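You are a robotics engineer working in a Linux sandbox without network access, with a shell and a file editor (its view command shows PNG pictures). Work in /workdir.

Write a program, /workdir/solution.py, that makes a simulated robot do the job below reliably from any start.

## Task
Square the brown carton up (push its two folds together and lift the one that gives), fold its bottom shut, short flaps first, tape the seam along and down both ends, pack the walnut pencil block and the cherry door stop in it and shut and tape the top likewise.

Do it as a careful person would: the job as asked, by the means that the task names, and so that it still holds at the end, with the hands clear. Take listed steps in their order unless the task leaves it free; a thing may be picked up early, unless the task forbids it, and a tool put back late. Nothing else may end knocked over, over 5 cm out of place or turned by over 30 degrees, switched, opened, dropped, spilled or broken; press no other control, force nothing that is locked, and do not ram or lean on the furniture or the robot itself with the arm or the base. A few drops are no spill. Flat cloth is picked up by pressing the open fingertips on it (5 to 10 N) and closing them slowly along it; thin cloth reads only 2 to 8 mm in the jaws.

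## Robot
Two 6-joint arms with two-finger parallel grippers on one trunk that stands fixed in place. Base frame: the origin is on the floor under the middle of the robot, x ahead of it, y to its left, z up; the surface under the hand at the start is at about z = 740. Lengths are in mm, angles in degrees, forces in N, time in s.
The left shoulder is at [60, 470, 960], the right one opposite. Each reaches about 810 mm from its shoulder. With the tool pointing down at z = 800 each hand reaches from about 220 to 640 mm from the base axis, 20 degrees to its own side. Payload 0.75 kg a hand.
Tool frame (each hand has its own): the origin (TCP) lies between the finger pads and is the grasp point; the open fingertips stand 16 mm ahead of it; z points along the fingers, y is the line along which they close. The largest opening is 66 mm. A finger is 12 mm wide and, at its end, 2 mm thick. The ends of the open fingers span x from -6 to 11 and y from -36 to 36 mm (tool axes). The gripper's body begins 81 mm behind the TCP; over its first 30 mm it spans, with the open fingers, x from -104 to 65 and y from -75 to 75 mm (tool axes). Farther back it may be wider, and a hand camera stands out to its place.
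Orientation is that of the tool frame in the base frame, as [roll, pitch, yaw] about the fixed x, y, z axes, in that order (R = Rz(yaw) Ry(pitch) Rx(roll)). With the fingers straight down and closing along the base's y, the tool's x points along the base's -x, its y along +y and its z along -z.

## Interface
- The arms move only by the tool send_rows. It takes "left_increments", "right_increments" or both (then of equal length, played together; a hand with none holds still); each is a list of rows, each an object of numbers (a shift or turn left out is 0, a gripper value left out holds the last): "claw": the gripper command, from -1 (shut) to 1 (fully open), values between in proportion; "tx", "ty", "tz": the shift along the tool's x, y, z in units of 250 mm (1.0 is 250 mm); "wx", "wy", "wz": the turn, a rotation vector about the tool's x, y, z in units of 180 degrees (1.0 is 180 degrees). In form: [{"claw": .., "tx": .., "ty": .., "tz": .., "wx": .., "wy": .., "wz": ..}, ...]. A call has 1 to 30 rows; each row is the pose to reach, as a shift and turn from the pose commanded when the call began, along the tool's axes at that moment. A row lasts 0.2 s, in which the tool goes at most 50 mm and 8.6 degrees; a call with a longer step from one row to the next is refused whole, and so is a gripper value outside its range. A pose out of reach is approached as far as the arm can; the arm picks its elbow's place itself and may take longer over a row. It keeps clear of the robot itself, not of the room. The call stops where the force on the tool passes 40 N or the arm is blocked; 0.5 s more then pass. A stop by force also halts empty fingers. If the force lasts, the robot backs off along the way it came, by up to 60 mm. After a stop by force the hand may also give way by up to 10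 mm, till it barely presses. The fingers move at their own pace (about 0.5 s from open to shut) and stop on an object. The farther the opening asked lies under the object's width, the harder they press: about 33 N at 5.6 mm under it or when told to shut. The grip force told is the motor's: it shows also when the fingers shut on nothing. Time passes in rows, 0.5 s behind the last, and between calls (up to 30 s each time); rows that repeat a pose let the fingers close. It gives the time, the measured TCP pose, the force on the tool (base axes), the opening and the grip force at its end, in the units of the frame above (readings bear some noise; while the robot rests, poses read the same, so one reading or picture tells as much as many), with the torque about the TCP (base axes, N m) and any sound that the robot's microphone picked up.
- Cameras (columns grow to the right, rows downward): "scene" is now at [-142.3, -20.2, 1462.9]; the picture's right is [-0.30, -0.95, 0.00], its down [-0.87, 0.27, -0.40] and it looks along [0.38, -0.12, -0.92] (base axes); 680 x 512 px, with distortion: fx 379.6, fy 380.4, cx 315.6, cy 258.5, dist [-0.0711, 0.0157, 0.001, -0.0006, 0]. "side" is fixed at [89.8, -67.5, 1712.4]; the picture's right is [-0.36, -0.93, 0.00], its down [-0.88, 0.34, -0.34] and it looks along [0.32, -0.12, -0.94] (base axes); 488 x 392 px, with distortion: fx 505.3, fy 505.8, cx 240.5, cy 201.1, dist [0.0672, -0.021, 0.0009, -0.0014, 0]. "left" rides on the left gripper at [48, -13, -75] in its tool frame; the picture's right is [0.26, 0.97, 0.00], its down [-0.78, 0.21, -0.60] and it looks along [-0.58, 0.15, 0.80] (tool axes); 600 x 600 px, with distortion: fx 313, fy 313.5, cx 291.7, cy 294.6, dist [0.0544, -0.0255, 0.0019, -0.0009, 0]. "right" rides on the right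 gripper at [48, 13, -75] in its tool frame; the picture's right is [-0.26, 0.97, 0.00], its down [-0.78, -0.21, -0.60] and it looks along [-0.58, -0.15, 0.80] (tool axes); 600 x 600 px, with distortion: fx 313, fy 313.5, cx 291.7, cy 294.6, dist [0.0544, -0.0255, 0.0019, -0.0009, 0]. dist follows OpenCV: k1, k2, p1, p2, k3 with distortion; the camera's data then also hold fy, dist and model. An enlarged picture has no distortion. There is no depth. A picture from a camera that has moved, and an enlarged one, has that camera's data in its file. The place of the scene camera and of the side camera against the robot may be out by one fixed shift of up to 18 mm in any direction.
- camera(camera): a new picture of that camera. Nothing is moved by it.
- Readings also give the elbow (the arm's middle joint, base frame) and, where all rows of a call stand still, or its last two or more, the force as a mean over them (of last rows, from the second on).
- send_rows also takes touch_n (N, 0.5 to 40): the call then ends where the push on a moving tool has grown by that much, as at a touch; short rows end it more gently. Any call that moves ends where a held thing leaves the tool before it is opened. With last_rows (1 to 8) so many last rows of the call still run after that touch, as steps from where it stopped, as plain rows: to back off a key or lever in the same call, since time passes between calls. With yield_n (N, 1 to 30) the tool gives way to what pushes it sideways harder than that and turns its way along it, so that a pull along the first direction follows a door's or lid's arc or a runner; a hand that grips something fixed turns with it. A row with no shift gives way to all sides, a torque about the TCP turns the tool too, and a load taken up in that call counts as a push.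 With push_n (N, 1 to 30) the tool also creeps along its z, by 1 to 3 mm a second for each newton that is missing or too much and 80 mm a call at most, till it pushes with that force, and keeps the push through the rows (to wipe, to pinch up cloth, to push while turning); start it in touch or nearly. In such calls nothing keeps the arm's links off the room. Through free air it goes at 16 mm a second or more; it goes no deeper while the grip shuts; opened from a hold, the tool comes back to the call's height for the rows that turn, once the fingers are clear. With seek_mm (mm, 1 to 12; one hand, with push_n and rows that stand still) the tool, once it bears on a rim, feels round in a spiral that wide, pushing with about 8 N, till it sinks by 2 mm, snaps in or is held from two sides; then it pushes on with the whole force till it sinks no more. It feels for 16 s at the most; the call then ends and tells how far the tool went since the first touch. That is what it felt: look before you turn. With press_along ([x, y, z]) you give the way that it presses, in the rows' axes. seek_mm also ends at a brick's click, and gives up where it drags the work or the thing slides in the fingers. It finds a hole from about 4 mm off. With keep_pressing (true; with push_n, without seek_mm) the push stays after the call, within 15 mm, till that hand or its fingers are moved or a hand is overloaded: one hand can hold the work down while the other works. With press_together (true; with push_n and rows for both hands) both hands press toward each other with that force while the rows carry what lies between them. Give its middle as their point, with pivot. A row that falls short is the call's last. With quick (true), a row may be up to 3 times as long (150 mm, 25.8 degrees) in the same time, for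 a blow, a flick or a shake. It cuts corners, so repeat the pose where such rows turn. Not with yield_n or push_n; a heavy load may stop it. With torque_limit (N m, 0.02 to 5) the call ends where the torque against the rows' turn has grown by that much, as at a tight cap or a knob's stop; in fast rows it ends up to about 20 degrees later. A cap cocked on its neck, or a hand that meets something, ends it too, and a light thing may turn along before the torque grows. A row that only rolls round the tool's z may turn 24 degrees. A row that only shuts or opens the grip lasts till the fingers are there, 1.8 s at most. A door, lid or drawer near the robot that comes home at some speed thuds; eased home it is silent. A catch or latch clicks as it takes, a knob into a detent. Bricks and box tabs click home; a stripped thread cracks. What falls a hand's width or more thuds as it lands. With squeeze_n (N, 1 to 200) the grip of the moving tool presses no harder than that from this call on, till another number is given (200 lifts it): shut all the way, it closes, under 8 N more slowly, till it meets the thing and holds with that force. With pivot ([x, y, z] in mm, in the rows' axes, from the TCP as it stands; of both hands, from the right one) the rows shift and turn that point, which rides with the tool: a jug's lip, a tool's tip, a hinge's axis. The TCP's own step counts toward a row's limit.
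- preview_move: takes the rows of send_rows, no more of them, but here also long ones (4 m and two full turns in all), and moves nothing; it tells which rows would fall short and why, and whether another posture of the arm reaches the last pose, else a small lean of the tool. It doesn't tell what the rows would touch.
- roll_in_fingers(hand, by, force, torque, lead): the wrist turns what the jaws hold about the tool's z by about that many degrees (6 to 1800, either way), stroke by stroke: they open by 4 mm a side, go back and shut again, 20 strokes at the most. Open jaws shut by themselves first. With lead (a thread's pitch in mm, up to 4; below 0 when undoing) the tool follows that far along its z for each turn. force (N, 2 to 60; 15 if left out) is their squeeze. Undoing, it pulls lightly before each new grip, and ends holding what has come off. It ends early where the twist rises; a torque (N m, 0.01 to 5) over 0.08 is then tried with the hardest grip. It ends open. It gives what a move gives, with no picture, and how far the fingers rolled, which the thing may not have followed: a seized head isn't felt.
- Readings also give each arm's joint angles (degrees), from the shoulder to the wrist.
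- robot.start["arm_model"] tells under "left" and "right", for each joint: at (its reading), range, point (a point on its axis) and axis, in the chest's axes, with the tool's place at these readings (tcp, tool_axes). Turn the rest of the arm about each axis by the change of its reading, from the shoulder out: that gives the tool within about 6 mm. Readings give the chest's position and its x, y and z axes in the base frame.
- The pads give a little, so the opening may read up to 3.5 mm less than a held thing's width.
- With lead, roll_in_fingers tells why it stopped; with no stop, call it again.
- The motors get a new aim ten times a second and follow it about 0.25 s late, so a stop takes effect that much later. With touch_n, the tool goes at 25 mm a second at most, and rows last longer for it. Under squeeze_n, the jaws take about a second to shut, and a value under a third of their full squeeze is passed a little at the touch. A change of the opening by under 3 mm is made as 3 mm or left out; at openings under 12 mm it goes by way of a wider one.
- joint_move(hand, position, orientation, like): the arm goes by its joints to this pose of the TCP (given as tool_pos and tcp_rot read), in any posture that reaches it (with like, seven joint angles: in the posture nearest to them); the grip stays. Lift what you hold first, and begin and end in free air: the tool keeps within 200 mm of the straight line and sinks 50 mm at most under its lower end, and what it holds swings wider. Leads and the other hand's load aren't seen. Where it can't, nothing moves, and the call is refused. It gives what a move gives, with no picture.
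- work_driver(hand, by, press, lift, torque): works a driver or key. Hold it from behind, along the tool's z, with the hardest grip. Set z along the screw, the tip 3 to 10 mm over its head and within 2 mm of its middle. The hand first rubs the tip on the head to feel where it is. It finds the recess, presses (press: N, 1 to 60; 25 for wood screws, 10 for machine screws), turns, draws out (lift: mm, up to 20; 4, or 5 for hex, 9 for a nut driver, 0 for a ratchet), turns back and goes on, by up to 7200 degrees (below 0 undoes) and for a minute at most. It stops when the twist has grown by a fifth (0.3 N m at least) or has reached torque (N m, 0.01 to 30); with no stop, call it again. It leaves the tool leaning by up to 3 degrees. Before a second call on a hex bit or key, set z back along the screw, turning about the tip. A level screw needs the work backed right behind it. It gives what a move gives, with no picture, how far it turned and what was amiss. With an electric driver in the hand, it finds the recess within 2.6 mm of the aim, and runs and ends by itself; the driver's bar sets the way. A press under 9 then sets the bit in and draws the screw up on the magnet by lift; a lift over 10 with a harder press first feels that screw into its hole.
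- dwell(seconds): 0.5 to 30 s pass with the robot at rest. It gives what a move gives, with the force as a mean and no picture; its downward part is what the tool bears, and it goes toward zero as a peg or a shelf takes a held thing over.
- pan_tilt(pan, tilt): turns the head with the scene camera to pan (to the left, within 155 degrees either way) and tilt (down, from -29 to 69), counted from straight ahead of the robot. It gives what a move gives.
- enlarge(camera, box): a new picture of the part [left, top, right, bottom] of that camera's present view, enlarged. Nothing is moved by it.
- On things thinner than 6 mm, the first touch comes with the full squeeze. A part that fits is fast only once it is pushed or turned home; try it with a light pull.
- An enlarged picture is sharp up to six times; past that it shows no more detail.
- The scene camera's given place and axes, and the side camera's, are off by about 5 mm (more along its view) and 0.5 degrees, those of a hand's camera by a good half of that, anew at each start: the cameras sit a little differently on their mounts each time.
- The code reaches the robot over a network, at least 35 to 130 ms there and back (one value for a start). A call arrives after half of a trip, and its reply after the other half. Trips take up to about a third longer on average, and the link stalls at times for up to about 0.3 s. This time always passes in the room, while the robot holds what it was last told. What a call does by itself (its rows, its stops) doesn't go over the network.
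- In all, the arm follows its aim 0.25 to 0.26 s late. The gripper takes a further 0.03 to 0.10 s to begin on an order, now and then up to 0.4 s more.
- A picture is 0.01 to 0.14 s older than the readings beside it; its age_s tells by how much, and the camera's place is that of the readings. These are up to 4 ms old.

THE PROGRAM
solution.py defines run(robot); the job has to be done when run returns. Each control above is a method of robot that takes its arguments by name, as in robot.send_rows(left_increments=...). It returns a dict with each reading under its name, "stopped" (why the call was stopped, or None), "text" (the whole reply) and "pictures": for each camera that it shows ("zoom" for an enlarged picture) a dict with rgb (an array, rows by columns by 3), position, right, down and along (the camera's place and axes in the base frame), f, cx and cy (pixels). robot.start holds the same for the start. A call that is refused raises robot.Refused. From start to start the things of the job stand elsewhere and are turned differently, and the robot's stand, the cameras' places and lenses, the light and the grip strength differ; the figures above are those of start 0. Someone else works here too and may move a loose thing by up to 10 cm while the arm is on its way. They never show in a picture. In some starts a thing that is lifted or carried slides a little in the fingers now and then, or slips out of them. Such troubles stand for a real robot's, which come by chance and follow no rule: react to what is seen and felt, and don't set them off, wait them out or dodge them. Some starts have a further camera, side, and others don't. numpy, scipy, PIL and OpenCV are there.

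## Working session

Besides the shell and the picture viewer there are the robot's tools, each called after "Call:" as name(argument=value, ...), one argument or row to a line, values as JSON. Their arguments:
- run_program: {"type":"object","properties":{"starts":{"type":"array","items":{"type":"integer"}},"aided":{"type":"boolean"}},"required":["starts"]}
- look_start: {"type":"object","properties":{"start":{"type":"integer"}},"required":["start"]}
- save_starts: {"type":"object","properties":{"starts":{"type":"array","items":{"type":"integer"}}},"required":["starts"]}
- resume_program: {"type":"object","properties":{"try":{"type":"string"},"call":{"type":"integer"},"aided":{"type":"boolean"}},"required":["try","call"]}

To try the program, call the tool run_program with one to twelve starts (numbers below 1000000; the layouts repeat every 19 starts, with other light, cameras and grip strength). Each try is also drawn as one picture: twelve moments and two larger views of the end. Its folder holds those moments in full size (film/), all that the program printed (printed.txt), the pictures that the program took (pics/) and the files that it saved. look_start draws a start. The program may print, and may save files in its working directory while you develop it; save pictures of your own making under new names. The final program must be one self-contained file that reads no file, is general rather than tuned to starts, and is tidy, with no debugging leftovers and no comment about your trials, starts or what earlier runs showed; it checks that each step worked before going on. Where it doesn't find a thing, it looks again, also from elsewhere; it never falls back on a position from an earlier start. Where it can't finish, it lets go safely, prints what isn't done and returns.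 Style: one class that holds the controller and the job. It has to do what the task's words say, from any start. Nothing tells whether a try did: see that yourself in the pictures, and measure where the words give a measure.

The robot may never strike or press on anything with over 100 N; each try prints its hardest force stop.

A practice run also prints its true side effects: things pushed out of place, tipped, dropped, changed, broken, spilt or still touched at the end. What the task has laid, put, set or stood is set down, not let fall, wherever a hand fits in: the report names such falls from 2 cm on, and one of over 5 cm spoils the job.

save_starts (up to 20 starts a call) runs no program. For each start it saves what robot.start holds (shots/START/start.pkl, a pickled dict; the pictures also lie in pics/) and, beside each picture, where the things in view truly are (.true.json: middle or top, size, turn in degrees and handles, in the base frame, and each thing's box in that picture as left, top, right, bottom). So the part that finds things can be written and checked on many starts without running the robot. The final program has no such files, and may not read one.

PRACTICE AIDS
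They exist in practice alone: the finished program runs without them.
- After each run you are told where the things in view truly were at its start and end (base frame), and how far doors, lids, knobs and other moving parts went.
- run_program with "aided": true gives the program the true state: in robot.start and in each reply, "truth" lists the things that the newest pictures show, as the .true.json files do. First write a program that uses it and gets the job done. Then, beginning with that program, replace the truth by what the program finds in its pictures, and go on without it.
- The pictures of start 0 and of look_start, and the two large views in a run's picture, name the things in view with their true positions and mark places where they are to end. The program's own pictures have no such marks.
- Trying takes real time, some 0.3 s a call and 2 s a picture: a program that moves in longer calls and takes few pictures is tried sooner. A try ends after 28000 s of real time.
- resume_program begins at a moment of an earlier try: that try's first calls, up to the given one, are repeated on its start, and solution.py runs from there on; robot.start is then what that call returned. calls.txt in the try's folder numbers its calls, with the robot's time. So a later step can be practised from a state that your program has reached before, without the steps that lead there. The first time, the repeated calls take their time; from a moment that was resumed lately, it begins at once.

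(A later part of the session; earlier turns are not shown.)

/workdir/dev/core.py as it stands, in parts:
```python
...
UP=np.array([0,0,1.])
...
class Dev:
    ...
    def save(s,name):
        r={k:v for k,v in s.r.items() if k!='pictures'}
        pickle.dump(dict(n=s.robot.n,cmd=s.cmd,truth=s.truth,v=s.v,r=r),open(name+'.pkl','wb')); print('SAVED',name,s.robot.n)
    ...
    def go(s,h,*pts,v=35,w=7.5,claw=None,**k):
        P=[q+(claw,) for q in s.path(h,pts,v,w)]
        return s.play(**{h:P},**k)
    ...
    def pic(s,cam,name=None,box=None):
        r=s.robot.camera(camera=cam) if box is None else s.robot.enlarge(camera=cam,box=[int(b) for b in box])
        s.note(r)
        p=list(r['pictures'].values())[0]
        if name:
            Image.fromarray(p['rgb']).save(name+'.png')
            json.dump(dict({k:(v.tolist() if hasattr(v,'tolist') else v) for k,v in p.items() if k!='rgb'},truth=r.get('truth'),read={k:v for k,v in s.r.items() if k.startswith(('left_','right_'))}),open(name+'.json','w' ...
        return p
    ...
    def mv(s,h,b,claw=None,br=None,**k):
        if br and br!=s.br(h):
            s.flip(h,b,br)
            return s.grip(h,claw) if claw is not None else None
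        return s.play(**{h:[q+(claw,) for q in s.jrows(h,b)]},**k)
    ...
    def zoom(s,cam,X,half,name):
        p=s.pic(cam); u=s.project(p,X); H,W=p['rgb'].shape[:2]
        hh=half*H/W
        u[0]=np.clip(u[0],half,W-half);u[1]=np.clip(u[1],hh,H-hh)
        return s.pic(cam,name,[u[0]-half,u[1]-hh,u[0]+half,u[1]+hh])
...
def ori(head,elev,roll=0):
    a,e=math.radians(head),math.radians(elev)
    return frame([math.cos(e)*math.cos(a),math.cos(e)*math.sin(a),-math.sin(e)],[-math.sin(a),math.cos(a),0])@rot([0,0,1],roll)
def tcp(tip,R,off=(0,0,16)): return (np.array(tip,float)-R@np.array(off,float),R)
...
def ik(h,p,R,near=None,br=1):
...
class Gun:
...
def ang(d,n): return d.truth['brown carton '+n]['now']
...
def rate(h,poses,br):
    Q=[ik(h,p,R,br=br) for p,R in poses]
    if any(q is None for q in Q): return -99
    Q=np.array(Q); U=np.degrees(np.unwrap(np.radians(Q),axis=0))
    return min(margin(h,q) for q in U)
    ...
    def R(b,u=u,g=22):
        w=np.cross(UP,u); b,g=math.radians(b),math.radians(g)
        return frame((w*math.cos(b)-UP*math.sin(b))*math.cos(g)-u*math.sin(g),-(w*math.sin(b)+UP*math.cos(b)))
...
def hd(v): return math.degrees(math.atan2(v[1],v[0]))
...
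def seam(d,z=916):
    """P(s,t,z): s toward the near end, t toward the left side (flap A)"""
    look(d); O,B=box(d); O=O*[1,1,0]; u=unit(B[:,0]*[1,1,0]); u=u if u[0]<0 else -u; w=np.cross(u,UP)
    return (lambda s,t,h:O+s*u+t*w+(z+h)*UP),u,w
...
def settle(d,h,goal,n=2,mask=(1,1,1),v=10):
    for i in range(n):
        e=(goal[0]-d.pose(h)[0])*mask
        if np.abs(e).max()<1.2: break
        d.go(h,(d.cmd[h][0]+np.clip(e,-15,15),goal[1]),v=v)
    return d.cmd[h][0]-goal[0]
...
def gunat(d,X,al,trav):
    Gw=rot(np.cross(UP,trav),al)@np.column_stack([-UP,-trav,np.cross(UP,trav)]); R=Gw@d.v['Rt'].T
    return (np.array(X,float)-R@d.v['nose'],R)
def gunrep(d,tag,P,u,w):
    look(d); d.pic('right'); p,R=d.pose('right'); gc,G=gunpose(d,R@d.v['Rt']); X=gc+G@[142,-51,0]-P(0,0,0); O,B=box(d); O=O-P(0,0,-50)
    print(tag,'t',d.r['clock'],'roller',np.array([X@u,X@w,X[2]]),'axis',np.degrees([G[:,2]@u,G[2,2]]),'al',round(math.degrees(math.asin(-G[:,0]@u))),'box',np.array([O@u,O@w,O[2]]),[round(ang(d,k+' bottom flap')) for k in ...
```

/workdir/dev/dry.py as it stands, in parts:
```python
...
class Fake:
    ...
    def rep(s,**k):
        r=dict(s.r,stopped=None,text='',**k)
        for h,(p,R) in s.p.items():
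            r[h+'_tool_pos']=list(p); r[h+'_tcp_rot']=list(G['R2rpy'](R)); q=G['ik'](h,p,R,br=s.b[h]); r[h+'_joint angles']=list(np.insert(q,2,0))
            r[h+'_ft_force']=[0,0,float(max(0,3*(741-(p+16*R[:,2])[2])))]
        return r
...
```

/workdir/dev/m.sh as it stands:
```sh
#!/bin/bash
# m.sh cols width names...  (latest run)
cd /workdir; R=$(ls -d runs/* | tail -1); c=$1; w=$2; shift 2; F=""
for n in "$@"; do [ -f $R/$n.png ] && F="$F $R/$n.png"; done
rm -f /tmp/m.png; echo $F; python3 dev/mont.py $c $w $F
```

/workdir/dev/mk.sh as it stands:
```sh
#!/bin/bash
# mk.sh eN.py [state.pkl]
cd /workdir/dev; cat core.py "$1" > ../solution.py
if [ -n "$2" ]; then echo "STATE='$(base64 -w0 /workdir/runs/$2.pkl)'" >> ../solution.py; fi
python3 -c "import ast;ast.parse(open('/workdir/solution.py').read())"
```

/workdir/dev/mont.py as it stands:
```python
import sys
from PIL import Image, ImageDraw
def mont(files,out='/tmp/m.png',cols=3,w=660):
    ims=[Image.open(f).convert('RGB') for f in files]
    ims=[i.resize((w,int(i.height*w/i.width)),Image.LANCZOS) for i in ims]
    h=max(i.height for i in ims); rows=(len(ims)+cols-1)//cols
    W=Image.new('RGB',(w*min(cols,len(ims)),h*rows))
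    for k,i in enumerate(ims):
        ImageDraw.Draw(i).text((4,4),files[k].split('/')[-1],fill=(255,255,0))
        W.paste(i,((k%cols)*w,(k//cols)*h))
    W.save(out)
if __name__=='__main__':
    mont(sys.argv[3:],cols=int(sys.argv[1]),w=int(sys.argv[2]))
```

```bash
cd /workdir/dev; for e in 11 14 16; do echo "--- e$e"; cat e$e.py; done; cat ../runs/045_start15/printed.txt | tail -40; cat ../shots/15/pics/000_scene.true.json | head -c 5000
```

```text
--- e11
def run(robot):
    d=Dev(robot)
    d.note(d.robot.pan_tilt(pan=-8,tilt=55))
    def cf():
        c=np.array(d.truth['brown carton']['centre']); a=math.radians(d.truth['brown carton']['yaw']); u=np.array([math.cos(a),math.sin(a),0]); c[2]=0
        w=np.array([-u[1],u[0],0]); return (lambda s,t,z:c+(s-105)*u+t*w+z*UP),u,math.degrees(a)
    W=lambda:d.truth['brown carton left wall']['now'] if d.r['text'] else 90
    P,u,hd=cf(); RL=ori(-70,62); RR=ori(70,62); oL=oR=(11,0,16)
    d.mv2(tcp(P(40,0,830),RL,oL),tcp(P(260,0,830),RR,oR),claw=-1)
    d.go2(tcp(P(40,0,760),RL,oL),tcp(P(260,0,762),RR,oR),v=20); d.go2(tcp(P(40,0,746),RL,oL),tcp(P(260,0,750),RR,oR),v=8); d.show('press')
    d.go2(tcp([410,20-40,746],RL,oL),tcp([410,20-260,750],RR,oR),v=8); d.show('drag')
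    d.go2(d.cmd['left'][0]+70*UP,d.cmd['right'][0]+70*UP); d.walls()
    P,u,hd=cf(); off={'left':(2.5,0,16),'right':(2.5,0,16)}
    RL=ori(hd+10,58,-90); RR=ori(hd+180-20,56); oL=oR=(2.5,0,16)
    d.mv2(tcp(P(-16,0,820),RL,oL),tcp(P(378,0,820),RR,oR)); d.show('',q=True)
    d.go2(tcp(P(-16,0,762),RL,oL),tcp(P(378,0,766),RR,oR),v=20)
    zl=floor(d,'left',P(-16,0,0),RL,oL); zr=floor(d,'right',P(378,0,0),RR,oR,z0=757); print('floor',zl,zr)
    tipz=lambda h:d.tip(h)[2]
    for dzl,dzr in ((1,1),(1,3),(3,0)):
        P,u,hd=cf()
        d.go2(tcp(P(-14,0,765),RL,oL),tcp(P(378,0,769),RR,oR),v=10)
        want={'left':zl+dzl+.5,'right':zr+dzr+.5}; z={h:v+3 for h,v in want.items()}
        for i in range(3):
            d.go2(tcp(P(-12,0,z['left']),RL,oL),tcp(P(376,0,z['right']),RR,oR),v=5)
            for h in z: z[h]-=0.8*(tipz(h)-want[h])
        print('heights',tipz('left')-zl,tipz('right')-zr)
        q={h:joints(d.r,h) for h in z}
        L0=tcp(P(-2,0,z['left']),RL,oL); R0=tcp(P(367,0,z['right']),RR,oR)
        d.go2(L0,R0,v=3)
        def step(F,lift):
            dirn=unit(360*u+lift*UP)
            d.go2(give('left',L0[0],RL,F*dirn,q['left']),give('right',R0[0]+lift*UP,RR,-F*dirn,q['right']),v=3)
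            print(F,lift,'z',round(tipz('left')-zl,1),round(tipz('right')-zr,1),'gap',round(np.linalg.norm(d.pose('left')[0]-d.pose('right')[0])),d.r['left_ft_force'],d.r['right_ft_force'],W())
        for F,lift in((12,0),(18,15),(24,22),(26,35)):
            step(F,lift)
            if d.r['stopped']: return
        if W()>6: break
        step(12,0); step(0,0); d.walls()
    else: return
    def Cp(th,r=150):
        a=math.radians(th); return R0[0]+(r*math.cos(a)-150)*u+(r*math.sin(a)-5)*UP
    for th,F in ((25,15),(38,9),(52,5),(66,2)):
        d.go2(give('left',*L0,F*u,q['left']),give('right',Cp(th)+[0,0,6],RR,-F*u,q['right']),v=8); d.walls(th)
        if W()<th-15: return
    d.v.update(L0=L0,R0=R0,u=u); d.save('s66')
    RL2=ori(hd+10,42,-90)
    d.go2(tcp(d.cmd['left'][0]+RL@oL,RL2,oL),(Cp(80,145)+[0,0,6],RR),v=8); d.walls(80)
    d.go('left',d.cmd['left'][0]+[0,0,12],d.cmd['left'][0]+[-10,150,110]); d.walls('free')
    for th in (90,100,110,120,135):
        d.go('right',Cp(th,142)+[0,0,4],v=8); d.walls(th)
    d.pic('scene','over'); d.save('over')
    d.go('right',*[Cp(t,142)+[0,-8,10] for t in (120,105,90,75,60)],v=8); d.walls('rel')
    d.go('right',d.cmd['right'][0]+[0,-50,60]); d.walls('rel')
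    d.pic('scene','e'); d.save('e')
--- e14
def run(robot):
    d=Dev(robot); d.pic('scene'); L0,R0,u=d.v['L0'],d.v['R0'],d.v['u']; RR=R0[1]
    def Cp(th,r=150):
        a=math.radians(th); return R0[0]+(r*math.cos(a)-150)*u+(r*math.sin(a)-5)*UP
    d.go('right',*[Cp(t)+[0,0,6] for t in (55,45,35,25,15)],v=8); d.go('right',d.cmd['right'][0]+25*u,d.cmd['right'][0]+25*u+70*UP); d.walls('rel')
    P,u,hd=cframe(d); th0=ang(d,'left wall')
    R=ori(hd+180-28,45,-90); W=50; up=(2.5,W/2*np.sign(R[2,1]),16)
    def V(th,dz,back=0):
        a=math.radians(th); s=210+150*math.cos(a)-31-(min(35,35/math.tan(a)) if th<=90 else 35/math.tan(a))+back
        return tcp(P(s,8,749+147*math.sin(a)+dz),R,up)
    d.mv('right',V(th0,60,50),claw=claw(W)); d.go('right',V(th0,12,50),V(th0,12,10),v=10); d.show('',q=True); d.walls()
    d.go('right',*[V(t,12) for t in (35,45,55)],v=8); d.walls(55); d.zoom('scene',P(200,0,820),110,'a')
    RL=ori(hd+10,48,-90); oL=(2.5,0,16)
    d.go('left',tcp(L0[0]+L0[1]@oL+[0,0,1],RL,oL))
    for t in (70,80,90):
        d.go('right',V(t,12),v=8); d.walls(t)
    d.show()
    for dz in (6,2,-2,-6,-10,-14):
        d.go('right',V(90,dz),v=8); print(dz,d.r['right_ft_force'],ang(d,'left wall'))
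        if d.r['right_ft_force'][2]>7: break
    d.zoom('scene',P(200,0,820),110,'b'); d.save('v90')
    d.go('left',d.cmd['left'][0]-u*12+UP*8,d.cmd['left'][0]-u*80+UP*110,d.cmd['left'][0]-u*200+UP*160); d.walls('free')
    for t in (100,110,120,130,140):
        d.go('right',V(t,dz+min(6,(t-90)*.3)),v=8); d.walls(t)
        if ang(d,'left wall')<80: return
    d.show('',['right']); d.save('v140'); d.zoom('scene',P(100,0,820),110,'c')
    for t,e in ((125,8),(110,10),(95,14),(80,25)):
        d.go('right',V(t,dz+e,e),v=8); d.walls(t)
    d.go('right',d.cmd['right'][0]+u*40+UP*40); d.walls('rel'); d.note(d.robot.dwell(seconds=20)); d.pic('scene','d'); d.walls(); d.save('e')
--- e16
def run(robot):
    d=Dev(robot)
    d.mv('left',tcp([330,200,1000],ori(-70,45))); d.sync('left'); d.show()
    standup(d,'bottom',(410,-130),866); d.save('stand'); d.pic('scene','a')
    d.mv('right',tcp([400,-330,1050],ori(90,45)))
    shortflaps(d,'bottom',912.5,(20,45,90,120,135,150)); d.pic('scene','b'); d.save('short')
off t 342.9 [435.  -60.5 866. ] -23 W 92 [89, 88, 47, 56] [-1, 0, 2, 2] [ 1. -0. -2.] [2. 1. 1.] [ -2.   1. -26.] [ 3.  4. -1.] 0.0
held t 351.1 [413. -81. 866.] -13 W 90 [105, 87, 46, 51] [-1, 0, 2, 1] [ 1. -1.  4.] [ 2.  2. -0.] [ 1.  0. -2.] [ 1.  3. -2.] 0.0
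skew 12 [ -4.4  24.3 120.7   0.   35.  163.6]
gun r t 366.2 p [ 409.1 -497.5  763.2] dp [2.6 4.5 2.3] dR [ 0.7 -0.7 -1. ] F [1.4, -0.6, 5.9] w 24.2
raised roller [ 497.8 -391.4  807.5] axis [49.8 26.8] al -26 F [0.4, -0.3, -5.9] [-0.11, -0.05, -0.04] 
SAVED raised 305
jgo [ 16.6  22.4  88.6 -49.8  73.7 122. ] 1.0 [ 540.5 -479.4  971.3] -0.68 [ 587.  -329.9  845.2]
jgo [ 14.   23.1  86.  -57.1  44.1 113.2] 1.0 [ 638.9 -446.7  996.1] -0.59 [ 635.2 -281.8  881.2]
jgo [ 11.3  23.8  83.3 -64.5  14.6 104.4] 1.0 [ 697.8 -389.1 1044. ] -0.39 [ 644.3 -244.7  914.9]
jgo [  8.6  24.6  80.7 -71.9 -15.   95.7] 1.0 [ 704.6 -322.7 1093.8] -0.18 [ 626.  -225.6  936.3]
jgo [  5.9  25.3  78.  -79.3 -44.5  86.9] 1.0 [ 661.6 -268.8 1129. ] -0.04 [ 592.2 -226.6  945.2]
solution.py:448: UserWarning: Gimbal lock detected. Setting third angle to zero since it is not possible to uniquely determine all angles.
  q=qa+(qb-qa)*t; p,R=fk(h,q)[:2]; d.jm(h,p,R,like=[float(v) for v in np.insert(q,2,0)]); print('jgo',q,np.abs(joints(d.r,h)-q).max().round(),p,R[2,2].round(2),p+R@d.v.get('nose',np.zeros(3)))
jgo [  3.3  26.   75.3 -86.7 -74.1  78.2] 1.0 [ 583.9 -247.7 1144. ] -0.0 [ 549.4 -245.9  946. ]
up t 381.5 roller [-155.3  -68.4    8.8] axis [  0.2 -14.8] al -3 box [0. 0. 0.] [46, 51] F [ 4.8 -0.7 -5.3] [-0.6 -0.5  2.3] [] 
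SAVED up 316
at t 385.1 roller [-152.     2.2  -39.8] axis [-0.2 -0.1] al 1 box [0. 0. 0.] [46, 51] F [-2.7  1.8 -2.2] [-0.7  0.7  1.6] [] 
SAVED wall 322
{"time_s": 0.0, "things": [{"name": "brown carton", "centre": [445.0, -130.0, 742.0], "size": [210.0, 101.0, 4.0], "yaw": -90.0, "tilt": 0, "foot_top_z": [740.0, 743.0]}, {"name": "walnut pencil block", "centre": [553.0, 168.0, 759.0], "size": [110.0, 44.0, 38.0], "yaw": -99.0, "tilt": 0, "foot_top_z": [740.0, 778.0], "box": [273, 253, 317, 279]}, {"name": "brown carton inside", "top": [400.0, -130.0, 818.0], "size": [198.0, 138.0], "yaw": -90.0}, {"name": "cherry door stop", "centre": [381.0, 168.0, 757.0], "size": [120.0, 38.0, 34.0], "yaw": 78.0, "tilt": 0, "foot_top_z": [740.0, 774.0], "box": [257, 307, 307, 334]}, {"name": "brown carton left bottom flap", "centre": [360.0, -100.0, 748.0], "handles": [[330.0, -124.0, 749.0]], "moves": "turns", "axis": [0.0, -1.0, 0.03], "pivot": [398.0, -100.0, 748.0], "now": 0.0, "shut_open": [90.0, 0.0], "box": [360, 323, 423, 359]}, {"name": "brown carton front bottom flap", "centre": [356.0, -130.0, 742.0], "handles": [[326.0, -96.0, 742.0]], "moves": "turns", "axis": [0.0, 1.0, 0.0], "pivot": [394.0, -130.0, 742.0], "now": 0.0, "shut_open": [90.0, 0.0], "box": [360, 330, 449, 366]}, {"name": "brown carton left wall", "centre": [445.0, -100.0, 748.0], "moves": "turns", "axis": [-1.0, 0.0, 0.0], "pivot": [445.0, -175.0, 749.0], "now": 2.0, "shut_open": [90.0, 0.0], "box": [360, 293, 423, 331]}, {"name": "brown carton back bottom flap", "centre": [356.0, -280.0, 751.0], "handles": [[326.0, -314.0, 751.0]], "moves": "turns", "axis": [0.0, -1.0, 0.0], "pivot": [394.0, -280.0, 751.0], "now": 0.0, "shut_open": [90.0, 0.0], "box": [423, 330, 518, 373]}, {"name": "brown carton back wall",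 "centre": [445.0, -280.0, 751.0], "moves": "turns", "axis": [-1.0, 0.0, 0.0], "pivot": [445.0, -385.0, 749.0], "now": 178.0, "shut_open": [90.0, 0.0], "box": [420, 297, 512, 345]}, {"name": "brown carton right bottom flap", "centre": [360.0, -310.0, 744.0], "handles": [[330.0, -286.0, 744.0]], "moves": "turns", "axis": [0.0, 1.0, -0.03], "pivot": [398.0, -310.0, 744.0], "now": -0.0, "shut_open": [90.0, 0.0]}, {"name": "brown carton left top flap", "centre": [530.0, -100.0, 748.0], "handles": [[560.0, -100.0, 748.0]], "moves": "turns", "axis": [0.0, 1.0, -0.03], "pivot": [492.0, -100.0, 748.0], "now": 0.0, "shut_open": [90.0, 0.0], "box": [364, 272, 420, 299]}, {"name": "brown carton front top flap", "centre": [534.0, -130.0, 742.0], "handles": [[564.0, -130.0, 742.0]], "moves": "turns", "axis": [0.0, -1.0, 0.0], "pivot": [496.0, -130.0, 742.0], "now": 0.0, "shut_open": [90.0, 0.0], "box": [364, 274, 422, 298]}, {"name": "brown carton right wall", "centre": [445.0, -310.0, 744.0], "moves": "turns", "axis": [-1.0, 0.0, 0.0], "pivot": [445.0, -235.0, 743.0], "now": 2.0, "shut_open": [90.0, 0.0]}, {"name": "brown carton back top flap", "centre": [534.0, -280.0, 751.0], "handles": [[564.0, -280.0, 751.0]], "moves": "turns", "axis": [0.0, 1.0, 0.0], "pivot": [496.0, -280.0, 751.0], "now": 0.0, "shut_open": [90.0, 0.0], "box": [421, 276, 502, 308]}, {"name": "red tape gun", "centre": [465.0, -480.0, 769.0], "size": [307.0, 125.0, 58.0], "yaw": 0.0, "tilt": 0, "foot_top_z": [740.0, 798.0], "handles": [[371.0, -497.0, 769.0]], "box": [512, 268, 582, 382]}, {"name": "carton leaflet", "centre": [745.0, -130.0, 873.0], "size": [420.0, 193.0, 265.0], "yaw": -90.0, "tilt": 0, "foot_top_z": [740.0, 1005.0], "box": [331, 142, 499, 260]}]}
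```

View /workdir/start0/pics/000_scene.png

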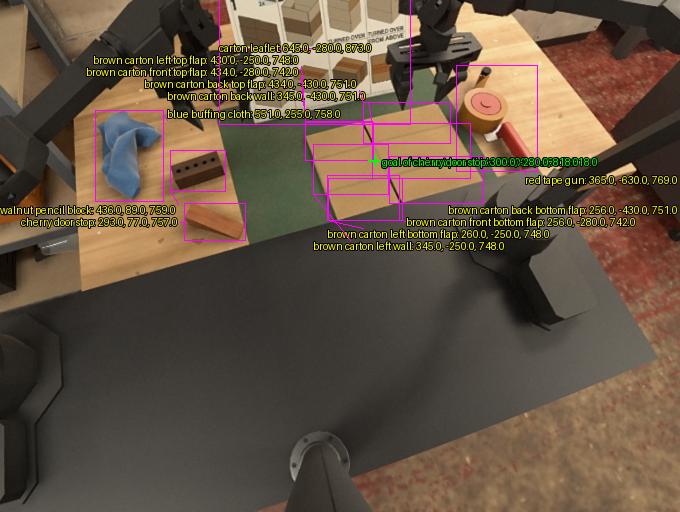

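```bash
cd /workdir; ls runs/045_start15 runs/045_start15/pics | head -60; nproc; free -g; python3 -c "import torch" ; python3 -c "import sklearn; print(sklearn.__version__)"; which gcc g++ cc; python3 -c "import numba"
```

```text
runs/045_start15:
a.json
a.png
b.json
b.png
calls.txt
film
film.png
log.jsonl
pics
printed.txt
raised.pkl
solution.py
up.pkl
wall.pkl

runs/045_start15/pics:
326_zoom.json
326_zoom.png
327_scene.json
327_scene.png
328_side.json
328_side.png
332_scene.json
332_scene.png
333_side.json
333_side.png
335_scene.json
335_scene.png
336_side.json
336_side.png
341_scene.json
341_scene.png
342_side.json
342_side.png
343_scene.json
343_scene.png
354_scene.json
354_scene.png
355_right.json
355_right.png
356_scene.json
356_scene.png
357_side.json
357_side.png
364_scene.json
364_scene.png
365_side.json
365_side.png
366_right.json
366_right.png
368_scene.json
368_scene.png
369_side.json
369_side.png
370_right.json
370_right.png
371_scene.json
371_scene.png
372_right.json
2
               total        used        free      shared  buff/cache   available
Mem:               3           0           3           0           0           3
Swap:              0           0           0Traceback (most recent call last):
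  File "<string>", line 1, in <module>
    import torch
ModuleNotFoundError: No module named 'torch'
Traceback (most recent call last):
  File "<string>", line 1, in <module>
    import sklearn; print(sklearn.__version__)
    ^^^^^^^^^^^^^^
ModuleNotFoundError: No module named 'sklearn'
which: no gcc in (/usr/local/sbin:/usr/local/bin:/usr/sbin:/usr/bin:/sbin:/bin)
which: no g++ in (/usr/local/sbin:/usr/local/bin:/usr/sbin:/usr/bin:/sbin:/bin)
which: no cc in (/usr/local/sbin:/usr/local/bin:/usr/sbin:/usr/bin:/sbin:/bin)
Traceback (most recent call last):
  File "<string>", line 1, in <module>
    import numba
ModuleNotFoundError: No module named 'numba'
```

```bash
cd /workdir/dev; cat > e31.py <<'E'
def run(robot):
    d=Dev(robot); P,u,w=seam(d); oL=(11,0,16)
    d.go('right',d.cmd['right'][0]-u*25); d.go('left',d.cmd['left'][0]+UP*110+u*30,v=15); rep(d,'off'); P,u,w=seam(d); RL=ori(hd(-u),45)
    d.go('left',tcp(P(70,-3,75),RL,oL),claw=1); e=settle(d,'left',d.cmd['left']); d.pic('left','a')
    d.go('left',tcp(P(70,-3,-5)+e,RL,oL),v=6); rep(d,'held')
    d.go('left',d.cmd['left'][0]-UP*20,v=5); rep(d,'held'); d.pic('left','b')
    P,u,w=seam(d); G=lambda s,z,al=0:gunat(d,P(s,0,z),al,u); R=lambda t:gunrep(d,t,P,u,w)
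    d.go('right',G(-140,-35),v=8); d.save('wall')
    if min(ang(d,'front bottom flap'),ang(d,'back bottom flap'))<84: return
    for s in(-118,-106): d.go('right',G(s,-35),v=4); R(s)
    for z in(-15,5): d.go('right',G(-107,z),v=5)
    d.go('right',G(-107,14,3),G(-102,17,6),G(-95,14,10),v=4); R('edge')
    for s in(-60,-10): d.go('right',G(s,9,10),v=6)
    R(s); d.pic('left','d'); d.save('mid')
    print([(al,rate('right',[G(110,-45,al)],-1)) for al in(15,30,45,55,65,75)])
E
./mk.sh e31.py 045_start15/wall; python3 dry.py 15 '('
```

```text
dry ok
```

Call:
resume_program(
  try="045_start15",
  call=322,
  aided=true,
)

```text
start 15: the program ran to its end; ended at 416 s after 42 calls; force stops 0; side effects: order back bottom is still touched; order front bottom is still touched; order gun is still touched; picture: runs/046_start15/film.png
truly, at the start (base frame, mm): brown carton middle [445.0, -130.0, 742.0], turned -90.0 degrees; walnut pencil block middle [553.0, 168.0, 759.0], turned -99.0 degrees; brown carton inside top [400.0, -130.0, 818.0], turned -90.0 degrees; cherry door stop middle [381.0, 168.0, 757.0], turned 78.0 degrees; brown carton left bottom flap middle [360.0, -100.0, 748.0], turned to 0.0 degrees (shut 90.0, open 0.0); brown carton front bottom flap middle [356.0, -130.0, 742.0], turned to 0.0 degrees (shut 90.0, open 0.0); brown carton left wall middle [445.0, -100.0, 748.0], turned to 2.0 degrees (shut 90.0, open 0.0); brown carton back bottom flap middle [356.0, -280.0, 751.0], turned to 0.0 degrees (shut 90.0, open 0.0); brown carton back wall middle [445.0, -280.0, 751.0], turned to 178.0 degrees (shut 90.0, open 0.0); brown carton right bottom flap middle [360.0, -310.0, 744.0], turned to -0.0 degrees (shut 90.0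, open 0.0); brown carton left top flap middle [530.0, -100.0, 748.0], turned to 0.0 degrees (shut 90.0, open 0.0); brown carton front top flap middle [534.0, -130.0, 742.0], turned to 0.0 degrees (shut 90.0, open 0.0); brown carton right wall middle [445.0, -310.0, 744.0], turned to 2.0 degrees (shut 90.0, open 0.0); brown carton back top flap middle [534.0, -280.0, 751.0], turned to 0.0 degrees (shut 90.0, open 0.0); red tape gun middle [465.0, -480.0, 769.0], turned 0.0 degrees; carton leaflet middle [745.0, -130.0, 873.0], turned -90.0 degrees
truly, at the end (base frame, mm): brown carton middle [386.0, -183.0, 866.0], turned -15.0 degrees; walnut pencil block middle [553.0, 168.0, 759.0], turned -99.0 degrees; brown carton inside top [406.0, -109.0, 911.0], turned -15.0 degrees; cherry door stop middle [385.0, 168.0, 757.0], turned 80.0 degrees; brown carton left bottom flap middle [338.0, -90.0, 913.0], turned to 89.7 degrees (shut 90.0, open 0.0); brown carton back bottom flap middle [413.0, -71.0, 920.0], turned to 85.2 degrees (shut 90.0, open 0.0); red tape gun middle [454.0, -105.0, 1086.0], turned -10.0 degrees; brown carton left wall middle [301.0, -81.0, 866.0], turned to 91.1 degrees (shut 90.0, open 0.0); brown carton front bottom flap middle [396.0, -146.0, 917.0], turned to 89.8 degrees (shut 90.0, open 0.0); brown carton back wall middle [423.0, -34.0, 866.0], turned to 88.9 degrees (shut 90.0, open 0.0); brown carton right bottom flap middle [470.0, -127.0, 913.0], turned to 89.7 degrees (shut 90.0, open 0.0); brown carton left top flap middle [300.0, -81.0, 781.0], turned to -1.2 degrees (shut 90.0, open 0.0); brown carton back top flap middle [423.0, -33.0, 778.0], turned to -2.4 degrees (shut 90.0, open 0.0); brown carton front top flap middle [386.0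, -181.0, 778.0], turned to 2.9 degrees (shut 90.0, open 0.0); brown carton right top flap middle [507.0, -137.0, 782.0], turned to 0.0 degrees (shut 90.0, open 0.0); carton leaflet middle [752.0, -124.0, 873.0], turned -88.0 degrees
truly, parts that move: brown carton left bottom flap turns from 90 (shut) to 0 (open) degrees: 0 at the start, 0 to 109.3 on the way, 89.7 at the end; brown carton front bottom flap turns from 90 (shut) to 0 (open) degrees: 0 at the start, 0 to 90.3 on the way, 89.8 at the end; brown carton left wall turns from 90 (shut) to 0 (open) degrees: 2 at the start, 2 to 92.1 on the way, 91.1 at the end; brown carton back bottom flap turns from 90 (shut) to 0 (open) degrees: 0 at the start, 0 to 90.3 on the way, 85.2 at the end; brown carton back wall turns from 90 (shut) to 0 (open) degrees: 178 at the start, 87.9 to 178 on the way, 88.9 at the end; brown carton right bottom flap turns from 90 (shut) to 0 (open) degrees: -0 at the start, -0 to 89.7 on the way, 89.7 at the end; brown carton left top flap turns from 90 (shut) to 0 (open) degrees: 0 at the start, -1.2 to 0 on the way, -1.2 at the end; brown carton front top flap turns from 90 (shut) to 0 (open) degrees: 0 at the start, 0 to 6.6 on the way, 2.9 at the end
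off t 389.1 [412.5 -80.  866. ] -13 W 90 [87, 87, 46, 50] [-1, 0, 2, 1] [ 1. -2. -2.] [-6. -2. -5.] [  1.   2. -23.] [  3.  -1. -20.] 21.7
held t 396.2 [412.  -98.5 866. ] -10 W 90 [89, 89, 85, 60] [-1, 0, 5, -1] [-2.  1. 10.] [-5. -1. -4.] [ 0. -1.  8.] [  4.  -1. -21.] 21.7
held t 397.8 [ 411.5 -101.5  866. ] -10 W 90 [90, 90, 90, 83] [-1, 0, 6, -3] [-4.  1. 18.] [-4. -1. -4.] [ 0. -4. 21.] [  4.  -1. -21.] 21.7
SAVED wall 344
-118 t 401.8 roller [-120.5   -3.2  -50.5] axis [-4.6  0.9] al 0 box [0. 0. 0.] [90, 84] F [-6.8  2.8 -4. ] [ 2.3  1.6 19.1] [] 
-106 t 403.6 roller [-120.4   -5.7  -49.4] axis [-2.3  0.9] al 2 box [0. 0. 0.] [89, 84] F [-7.4  3.3 -4.6] [ 1.   2.7 18.3] [] 
edge t 410.8 roller [-115.6   -2.3    7.1] axis [ 0.7 -0. ] al 13 box [0. 0. 0.] [89, 84] F [-8.9  2.6 -2.3] [ 1.9  1.9 18.6] [] 
-10 t 415.3 roller [-42.8  -0.4  20.2] axis [-4.8  2. ] al 20 box [2.6 0.6 0. ] [90, 85] F [-1.7  4.8  1. ] [ 2.4  1.1 18.3] [] 
SAVED mid 364
[(15, np.float64(20.230526167624845)), (30, np.float64(10.297005942779878)), (45, np.float64(22.0450431722159)), (55, np.float64(35.036497302639724)), (65, np.float64(35.494050903270534)), (75, np.float64(35.53625777962708))]
```

```bash
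cd /workdir; dev/m.sh 3 500 a b d
```

```text
runs/046_start15/a.png runs/046_start15/b.png runs/046_start15/d.png
```

View /tmp/m.png

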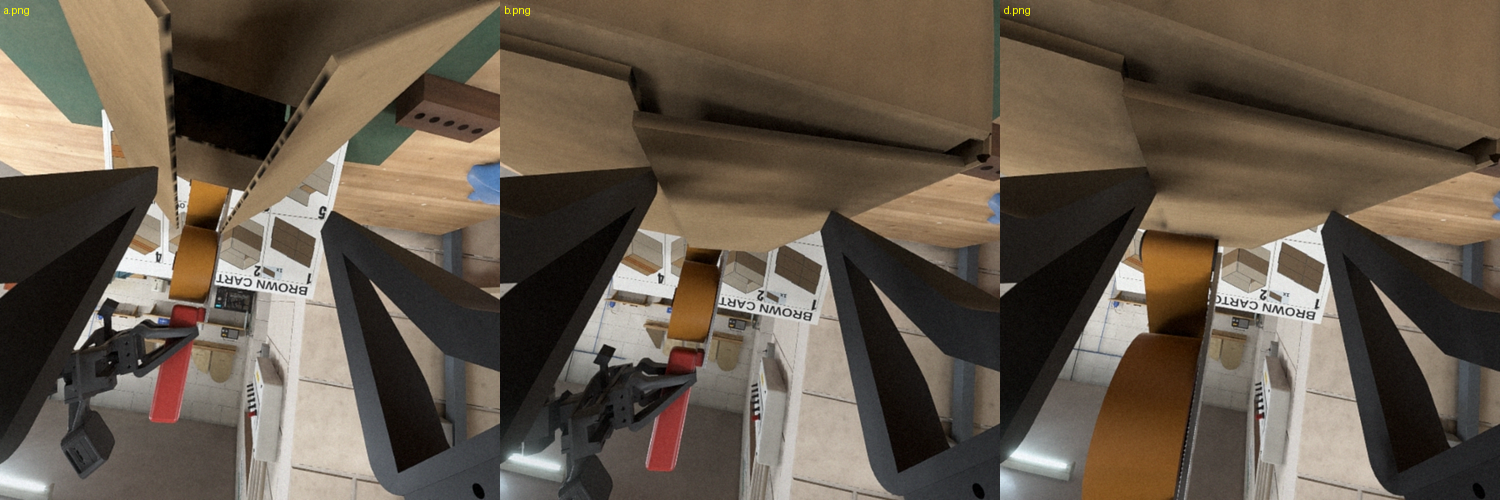

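```bash
cd /workdir/dev; cat > e29.py <<'E'
def run(robot):
    d=Dev(robot); P,u,w=seam(d); G=lambda s,z,al=0:gunat(d,P(s,0,z),al,u); oL=(11,0,16)
    def R(t):
        gunrep(d,t,P,u,w); x=[l for l in d.r['text'].splitlines() if not l.startswith(('left','right','clock','chest','head'))]
        if x: print(x)
    RL=ori(hd(-w)+15,38)
    d.go('right',G(35,9,10),v=6); R(35)
    d.go('left',d.cmd['left'][0]+UP*60+u*10,d.cmd['left'][0]+UP*90+w*90,v=15); R('left off'); d.mv('left',tcp(P(10,56,40),RL,oL),claw=-1); e=settle(d,'left',d.cmd['left'])
    d.go('left',tcp(P(10,56,-22)+e,RL,oL),v=8); R('left on')
    d.go('right',G(80,9,20),G(120,9,35),v=6); R(120); d.save('top')
    d.go('right',G(135,7,45),G(135,-5,52),G(125,-18,58),v=4,w=4); R('edge')
    d.go('right',G(112,-35,60),G(108,-55,60),v=5); R('down'); d.zoom('side',P(90,0,-20),70,'a'); d.save('down')
    d.go('right',G(112,-55,45),v=5,w=4); R(45); d.zoom('side',P(90,0,-20),70,'b')
    d.go('right',G(120,-55,30),v=5,w=4); R('out30'); d.zoom('side',P(90,0,-20),70,'c')
    d.go('right',G(125,-55,15),v=5,w=4); R('out15'); d.zoom('side',P(90,0,-20),70,'d')
    d.go('right',G(170,-45,20),v=5,w=4); R('away'); d.zoom('side',P(90,0,-20),70,'e'); d.zoom('scene',P(90,0,-20),70,'f'); d.save('away')
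E
./mk.sh e29.py 046_start15/mid; python3 dry.py 15 '('
```

```text
   -1.4  19.2] axis [-4.5  1.9] al 20 box [0. 0. 0.] [90, 85] F [0. 0. 0.] [0. 0. 0.] [] 
left off t 415.3 roller [-45.   -1.4  19.2] axis [-4.5  1.9] al 20 box [0. 0. 0.] [90, 85] F [0. 0. 0.] [0. 0. 0.] [] 
left on t 415.3 roller [-45.   -1.4  19.2] axis [-4.5  1.9] al 20 box [0. 0. 0.] [90, 85] F [0. 0. 0.] [0. 0. 0.] [] 
LIMIT right [ 219.9  -63.2 1138.6] [ 66.1 -20.1 125.6 -60.9  -6.   25. ]

    d.go('right',G(80,9,20),G(120,9,35),v=6); R(120); d.save('top')
    ~~~~^^^^^^^^^^^^^^^^^^^^^^^^^^^^^^^^^^^^
  File "/workdir/solution.py", line 103, in go
    return s.play(**{h:P},**k)
           ~~~~~~^^^^^^^^^^^^^
  File "/workdir/solution.py", line 63, in play
    if not s.check(h,paths[h]): raise RuntimeError('limit')
                                ^^^^^^^^^^^^^^^^^^^^^^^^^^^
RuntimeError: limit
```

```bash
cd /workdir/dev; cat > t1.py <<'E'
def run(robot):
    d=Dev(robot); P,u,w=seam(d); G=lambda s,z,al=0:gunat(d,P(s,0,z),al,u)
    for s,z in((40,9),(80,9),(120,9),(125,-18),(110,-55)):
        for al in(0,10,20,30,45,60,75): print('#',s,z,al,ik('right',*G(s,z,al),br=-1),G(s,z,al)[0])
E
./mk.sh t1.py 046_start15/mid; python3 dry.py 15 '#'
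```

```text
dry ok
# 40 9 0 [  30.7    0.9   99.4 -100.9  -47.5   86.4] [ 405.9  -96.7 1153.5]
# 40 9 10 [ 36.3  -5.7 106.8 -99.6 -39.3  76.7] [ 366.3  -89.6 1156.3]
# 40 9 20 [ 43.3 -11.2 114.  -95.7 -29.9  64.7] [ 326.8  -82.5 1152.1]
# 40 9 30 [ 51.4 -15.3 120.8 -84.1 -19.9  45.1] [ 288.7  -75.6 1141. ]
# 40 9 45 [ 64.6 -17.3 130.3 -17.6 -13.4 -32.7] [ 236.5  -66.1 1112.2]
# 40 9 60 [ 76.8 -13.3 138.   21.2 -29.4 -81.4] [ 193.3  -58.4 1070.6]
# 40 9 75 [ 85.6  -2.6 143.2  26.9 -50.3 -95.3] [ 162.3  -52.8 1019.2]
# 80 9 0 [ 35.2  -4.5 105.7 -99.9 -42.9  86.2] [ 366.5  -89.6 1153.5]
# 80 9 10 [ 41.9 -10.5 111.9 -99.4 -33.8  77.8] [ 326.9  -82.5 1156.3]
# 80 9 20 [ 50.1 -15.4 117.9 -95.9 -23.3  66.5] [ 287.5  -75.4 1152.1]
# 80 9 30 [ 59.4 -18.5 123.7 -79.2 -12.2  42.2] [ 249.3  -68.5 1141. ]
# 80 9 45 [ 74.  -18.8 131.5  22.7 -13.6 -70.4] [ 197.1  -59.  1112.2]
# 80 9 60 [ 86.5 -13.  137.8  38.1 -33.4 -94.7] [ 154.   -51.3 1070.6]
# 80 9 75 [  94.9   -1.4  141.7   38.2  -53.3 -101.9] [ 122.9  -45.6 1019.2]
# 120 9 0 [ 40.6  -9.4 111.1 -99.5 -37.7  87. ] [ 327.2  -82.5 1153.5]
# 120 9 10 [  48.5  -14.8  116.1 -100.1  -27.5   80.2] [ 287.6  -75.4 1156.3]
# 120 9 20 [ 58.  -18.7 120.9 -97.8 -15.7  70.3] [ 248.1  -68.3 1152.1]
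# 120 9 30 [ 68.4 -20.6 125.5 -54.8  -3.9  20. ] [ 210.   -61.4 1141. ]
# 120 9 45 [ 83.7 -18.9 131.7  51.1 -19.1 -96. ] [ 157.7  -51.9 1112.2]
# 120 9 60 [  95.8  -11.5  136.3   50.9  -38.8 -103.9] [ 114.6  -44.1 1070.6]
# 120 9 75 [ 103.6    0.6  139.    48.   -56.6 -107.4] [  83.5  -38.5 1019.2]
# 125 -18 0 [ 41.3  -8.7 115.7 -92.4 -36.4  78.4] [ 322.2  -81.6 1126.5]
# 125 -18 10 [ 49.4 -14.  120.6 -89.5 -26.2  68.5] [ 282.7  -74.5 1129.3]
# 125 -18 20 [ 59.  -17.7 125.4 -77.2 -14.9  49.3] [ 243.2  -67.4 1125.1]
# 125 -18 30 [ 69.6 -19.1 129.7 -14.5  -8.2 -20.2] [ 205.   -60.5 1114. ]
# 125 -18 45 [ 84.9 -16.3 135.1  42.4 -24.1 -86. ] [ 152.8  -51.  1085.2]
# 125 -18 60 [ 96.9  -7.4 138.6  46.8 -43.7 -97.5] [ 109.7  -43.3 1043.6]
# 125 -18 75 [ 104.6    6.1  139.8   46.3  -61.3 -102.5] [ 78.6 -37.6 992.2]
# 110 -55 0 [ 39.1  -4.4 118.6 -83.9 -38.7  66.7] [ 337.   -84.3 1089.5]
# 110 -55 10 [ 46.8 -10.  124.2 -76.6 -29.6  52.9] [ 297.4  -77.2 1092.3]
# 110 -55 20 [ 55.9 -13.7 129.3 -58.7 -20.7  28.7] [ 258.   -70.  1088.1]
# 110 -55 30 [ 66.1 -15.1 133.9 -19.  -17.  -17.1] [ 219.8  -63.1 1077. ]
# 110 -55 45 [ 81.2 -11.8 139.2  25.7 -29.6 -69.6] [ 167.6  -53.7 1048.2]
# 110 -55 60 [ 93.5  -1.7 142.   36.8 -48.9 -86.6] [ 124.4  -45.9 1006.6]
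# 110 -55 75 [101.5  13.2 141.8  40.  -66.9 -94.4] [ 93.4 -40.3 955.2]
```

```bash
cd /workdir/dev; python3 - <<'E'
s=open('e29.py').read()
s=s.replace("d.go('right',G(80,9,20),G(120,9,35),v=6)","d.go('right',G(45,9,45),G(80,9,48),G(120,9,50),v=6,w=2.5)").replace("G(135,7,45),G(135,-5,52)","G(135,7,52),G(135,-5,55)").replace("d.go('right',G(120,-55,30),v=5,w=4)","d.go('right',G(114,-55,30),v=5,w=2)").replace("G(125,-55,15),v=5,w=4","G(120,-55,15),v=5,w=2").replace("G(170,-45,20)","G(170,-45,10)")
open('e29.py','w').write(s)
E
./mk.sh e29.py 046_start15/mid; python3 dry.py 15 '('
```

```text
dry ok
```

Call:
resume_program(
  try="046_start15",
  call=364,
  aided=true,
)

```text
start 15: the program ran to its end; ended at 461 s after 57 calls; force stops 0; side effects: order back bottom is still touched; order gun is still touched; picture: runs/047_start15/film.png
truly, at the start (base frame, mm): brown carton middle [445.0, -130.0, 742.0], turned -90.0 degrees; walnut pencil block middle [553.0, 168.0, 759.0], turned -99.0 degrees; brown carton inside top [400.0, -130.0, 818.0], turned -90.0 degrees; cherry door stop middle [381.0, 168.0, 757.0], turned 78.0 degrees; brown carton left bottom flap middle [360.0, -100.0, 748.0], turned to 0.0 degrees (shut 90.0, open 0.0); brown carton front bottom flap middle [356.0, -130.0, 742.0], turned to 0.0 degrees (shut 90.0, open 0.0); brown carton left wall middle [445.0, -100.0, 748.0], turned to 2.0 degrees (shut 90.0, open 0.0); brown carton back bottom flap middle [356.0, -280.0, 751.0], turned to 0.0 degrees (shut 90.0, open 0.0); brown carton back wall middle [445.0, -280.0, 751.0], turned to 178.0 degrees (shut 90.0, open 0.0); brown carton right bottom flap middle [360.0, -310.0, 744.0], turned to -0.0 degrees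 (shut 90.0, open 0.0); brown carton left top flap middle [530.0, -100.0, 748.0], turned to 0.0 degrees (shut 90.0, open 0.0); brown carton front top flap middle [534.0, -130.0, 742.0], turned to 0.0 degrees (shut 90.0, open 0.0); brown carton right wall middle [445.0, -310.0, 744.0], turned to 2.0 degrees (shut 90.0, open 0.0); brown carton back top flap middle [534.0, -280.0, 751.0], turned to 0.0 degrees (shut 90.0, open 0.0); red tape gun middle [465.0, -480.0, 769.0], turned 0.0 degrees; carton leaflet middle [745.0, -130.0, 873.0], turned -90.0 degrees
truly, at the end (base frame, mm): brown carton middle [381.0, -176.0, 866.0], turned -17.0 degrees; walnut pencil block middle [553.0, 168.0, 759.0], turned -99.0 degrees; brown carton inside top [403.0, -103.0, 911.0], turned -17.0 degrees; cherry door stop middle [385.0, 168.0, 757.0], turned 80.0 degrees; brown carton back bottom flap middle [407.0, -64.0, 918.0], turned to 89.4 degrees (shut 90.0, open 0.0); brown carton back wall middle [418.0, -27.0, 866.0], turned to 87.6 degrees (shut 90.0, open 0.0); red tape gun middle [260.0, -70.0, 1021.0], turned -6.0 degrees; brown carton left bottom flap middle [334.0, -81.0, 913.0], turned to 89.7 degrees (shut 90.0, open 0.0); brown carton right bottom flap middle [465.0, -123.0, 913.0], turned to 89.6 degrees (shut 90.0, open 0.0); brown carton front bottom flap middle [391.0, -140.0, 925.0], turned to 78.3 degrees (shut 90.0, open 0.0); brown carton right wall middle [502.0, -132.0, 866.0], turned to 92.4 degrees (shut 90.0, open 0.0); brown carton left wall middle [297.0, -71.0, 866.0], turned to 92.4 degrees (shut 90.0, open 0.0); brown carton back top flap middle [418.0, -27.0, 778.0], turned to 0.6 degrees (shut 90.0, open 0.0); brown carton right top flap middle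 [502.0, -132.0, 782.0], turned to 0.0 degrees (shut 90.0, open 0.0); brown carton left top flap middle [296.0, -71.0, 782.0], turned to -1.1 degrees (shut 90.0, open 0.0); brown carton front top flap middle [381.0, -175.0, 778.0], turned to 1.3 degrees (shut 90.0, open 0.0)
truly, parts that move: brown carton left bottom flap turns from 90 (shut) to 0 (open) degrees: 0 at the start, 0 to 109.3 on the way, 89.7 at the end; brown carton front bottom flap turns from 90 (shut) to 0 (open) degrees: 0 at the start, 0 to 90 on the way, 78.3 at the end; brown carton left wall turns from 90 (shut) to 0 (open) degrees: 2 at the start, 2 to 92.4 on the way, 92.4 at the end; brown carton back bottom flap turns from 90 (shut) to 0 (open) degrees: 0 at the start, 0 to 89.4 on the way, 89.4 at the end; brown carton back wall turns from 90 (shut) to 0 (open) degrees: 178 at the start, 87.6 to 178 on the way, 87.6 at the end; brown carton right bottom flap turns from 90 (shut) to 0 (open) degrees: -0 at the start, -0 to 89.7 on the way, 89.6 at the end; brown carton left top flap turns from 90 (shut) to 0 (open) degrees: 0 at the start, -1.2 to 0 on the way, -1.1 at the end; brown carton front top flap turns from 90 (shut) to 0 (open) degrees: 0 at the start, -1.2 to 6.6 on the way, 1.3 at the end
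35 t 418.5 roller [25.6  9.9 19.1] axis [-3. -2.] al 13 box [0. 0. 0.] [90, 86] F [-2.8  3.1  0.9] [ 1.4  1.7 17.6] [] 
['heard: rip']
left off t 422.1 roller [36.3 20.5 22.2] axis [-0.9 -4.9] al 11 box [13.5 15.6  0. ] [84, 84] F [-0.8  2.5  1.6] [-2.6 -4.4 -0.3] [] 
left on t 429.2 roller [31.  12.5 21.5] axis [-3.3 -3. ] al 12 box [8.5 2.9 0. ] [85, 84] F [-1.3  0.8  1.8] [-1.1  1.3 10.6] [] 
120 t 439.0 roller [144.7  16.8  17.7] axis [-5.5 -3. ] al 50 box [8.1 5.1 0. ] [78, 89] F [-1.3 -3.1 -3.9] [-1.5 -1.  12. ] [] 
['heard: snap']
SAVED top 385
edge t 443.7 roller [154.6  23.4  -6. ] axis [-6.8 -3. ] al 57 box [8.1 5.1 0. ] [78, 89] F [-0.3  0.4 -2.4] [-0.8 -0.1 11.7] [] 
down t 446.6 roller [140.5  25.  -42.9] axis [-7.3 -3. ] al 59 box [8.1 5.1 0. ] [78, 89] F [ 0.3 -0.5 -2.7] [-1.  -0.6 12.7] [] 
SAVED down 395
45 t 450.2 roller [134.6  15.6 -53.6] axis [-6.2 -2. ] al 46 box [8.1 5.1 0. ] [78, 89] F [-0.   0.3 -6.3] [-0.4  0.2 11.6] [] 
out30 t 453.9 roller [142.   11.8 -53.3] axis [-5.3 -2. ] al 30 box [8.1 5.1 0. ] [78, 89] F [ 4.  -0.1 -5.8] [-0.2 -0.1 11.1] [] 
out15 t 457.5 roller [149.3  10.7 -43. ] axis [-4. -3.] al 14 box [6.2 5.6 0. ] [83, 89] F [ 5.7 -1.8 -0.6] [-1.   0.3 11.4] [] 
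away t 460.2 roller [172.4   1.9 -44.1] axis [-2.5 -1.1] al 11 box [6.2 5.6 0. ] [78, 89] F [-1.1  1.  -4.5] [ 0.5  0.3 11.3] [] 
SAVED away 421
```

```bash
cd /workdir; dev/m.sh 3 500 a b c d e f
```

```text
runs/047_start15/a.png runs/047_start15/b.png runs/047_start15/c.png runs/047_start15/d.png runs/047_start15/e.png runs/047_start15/f.png
```

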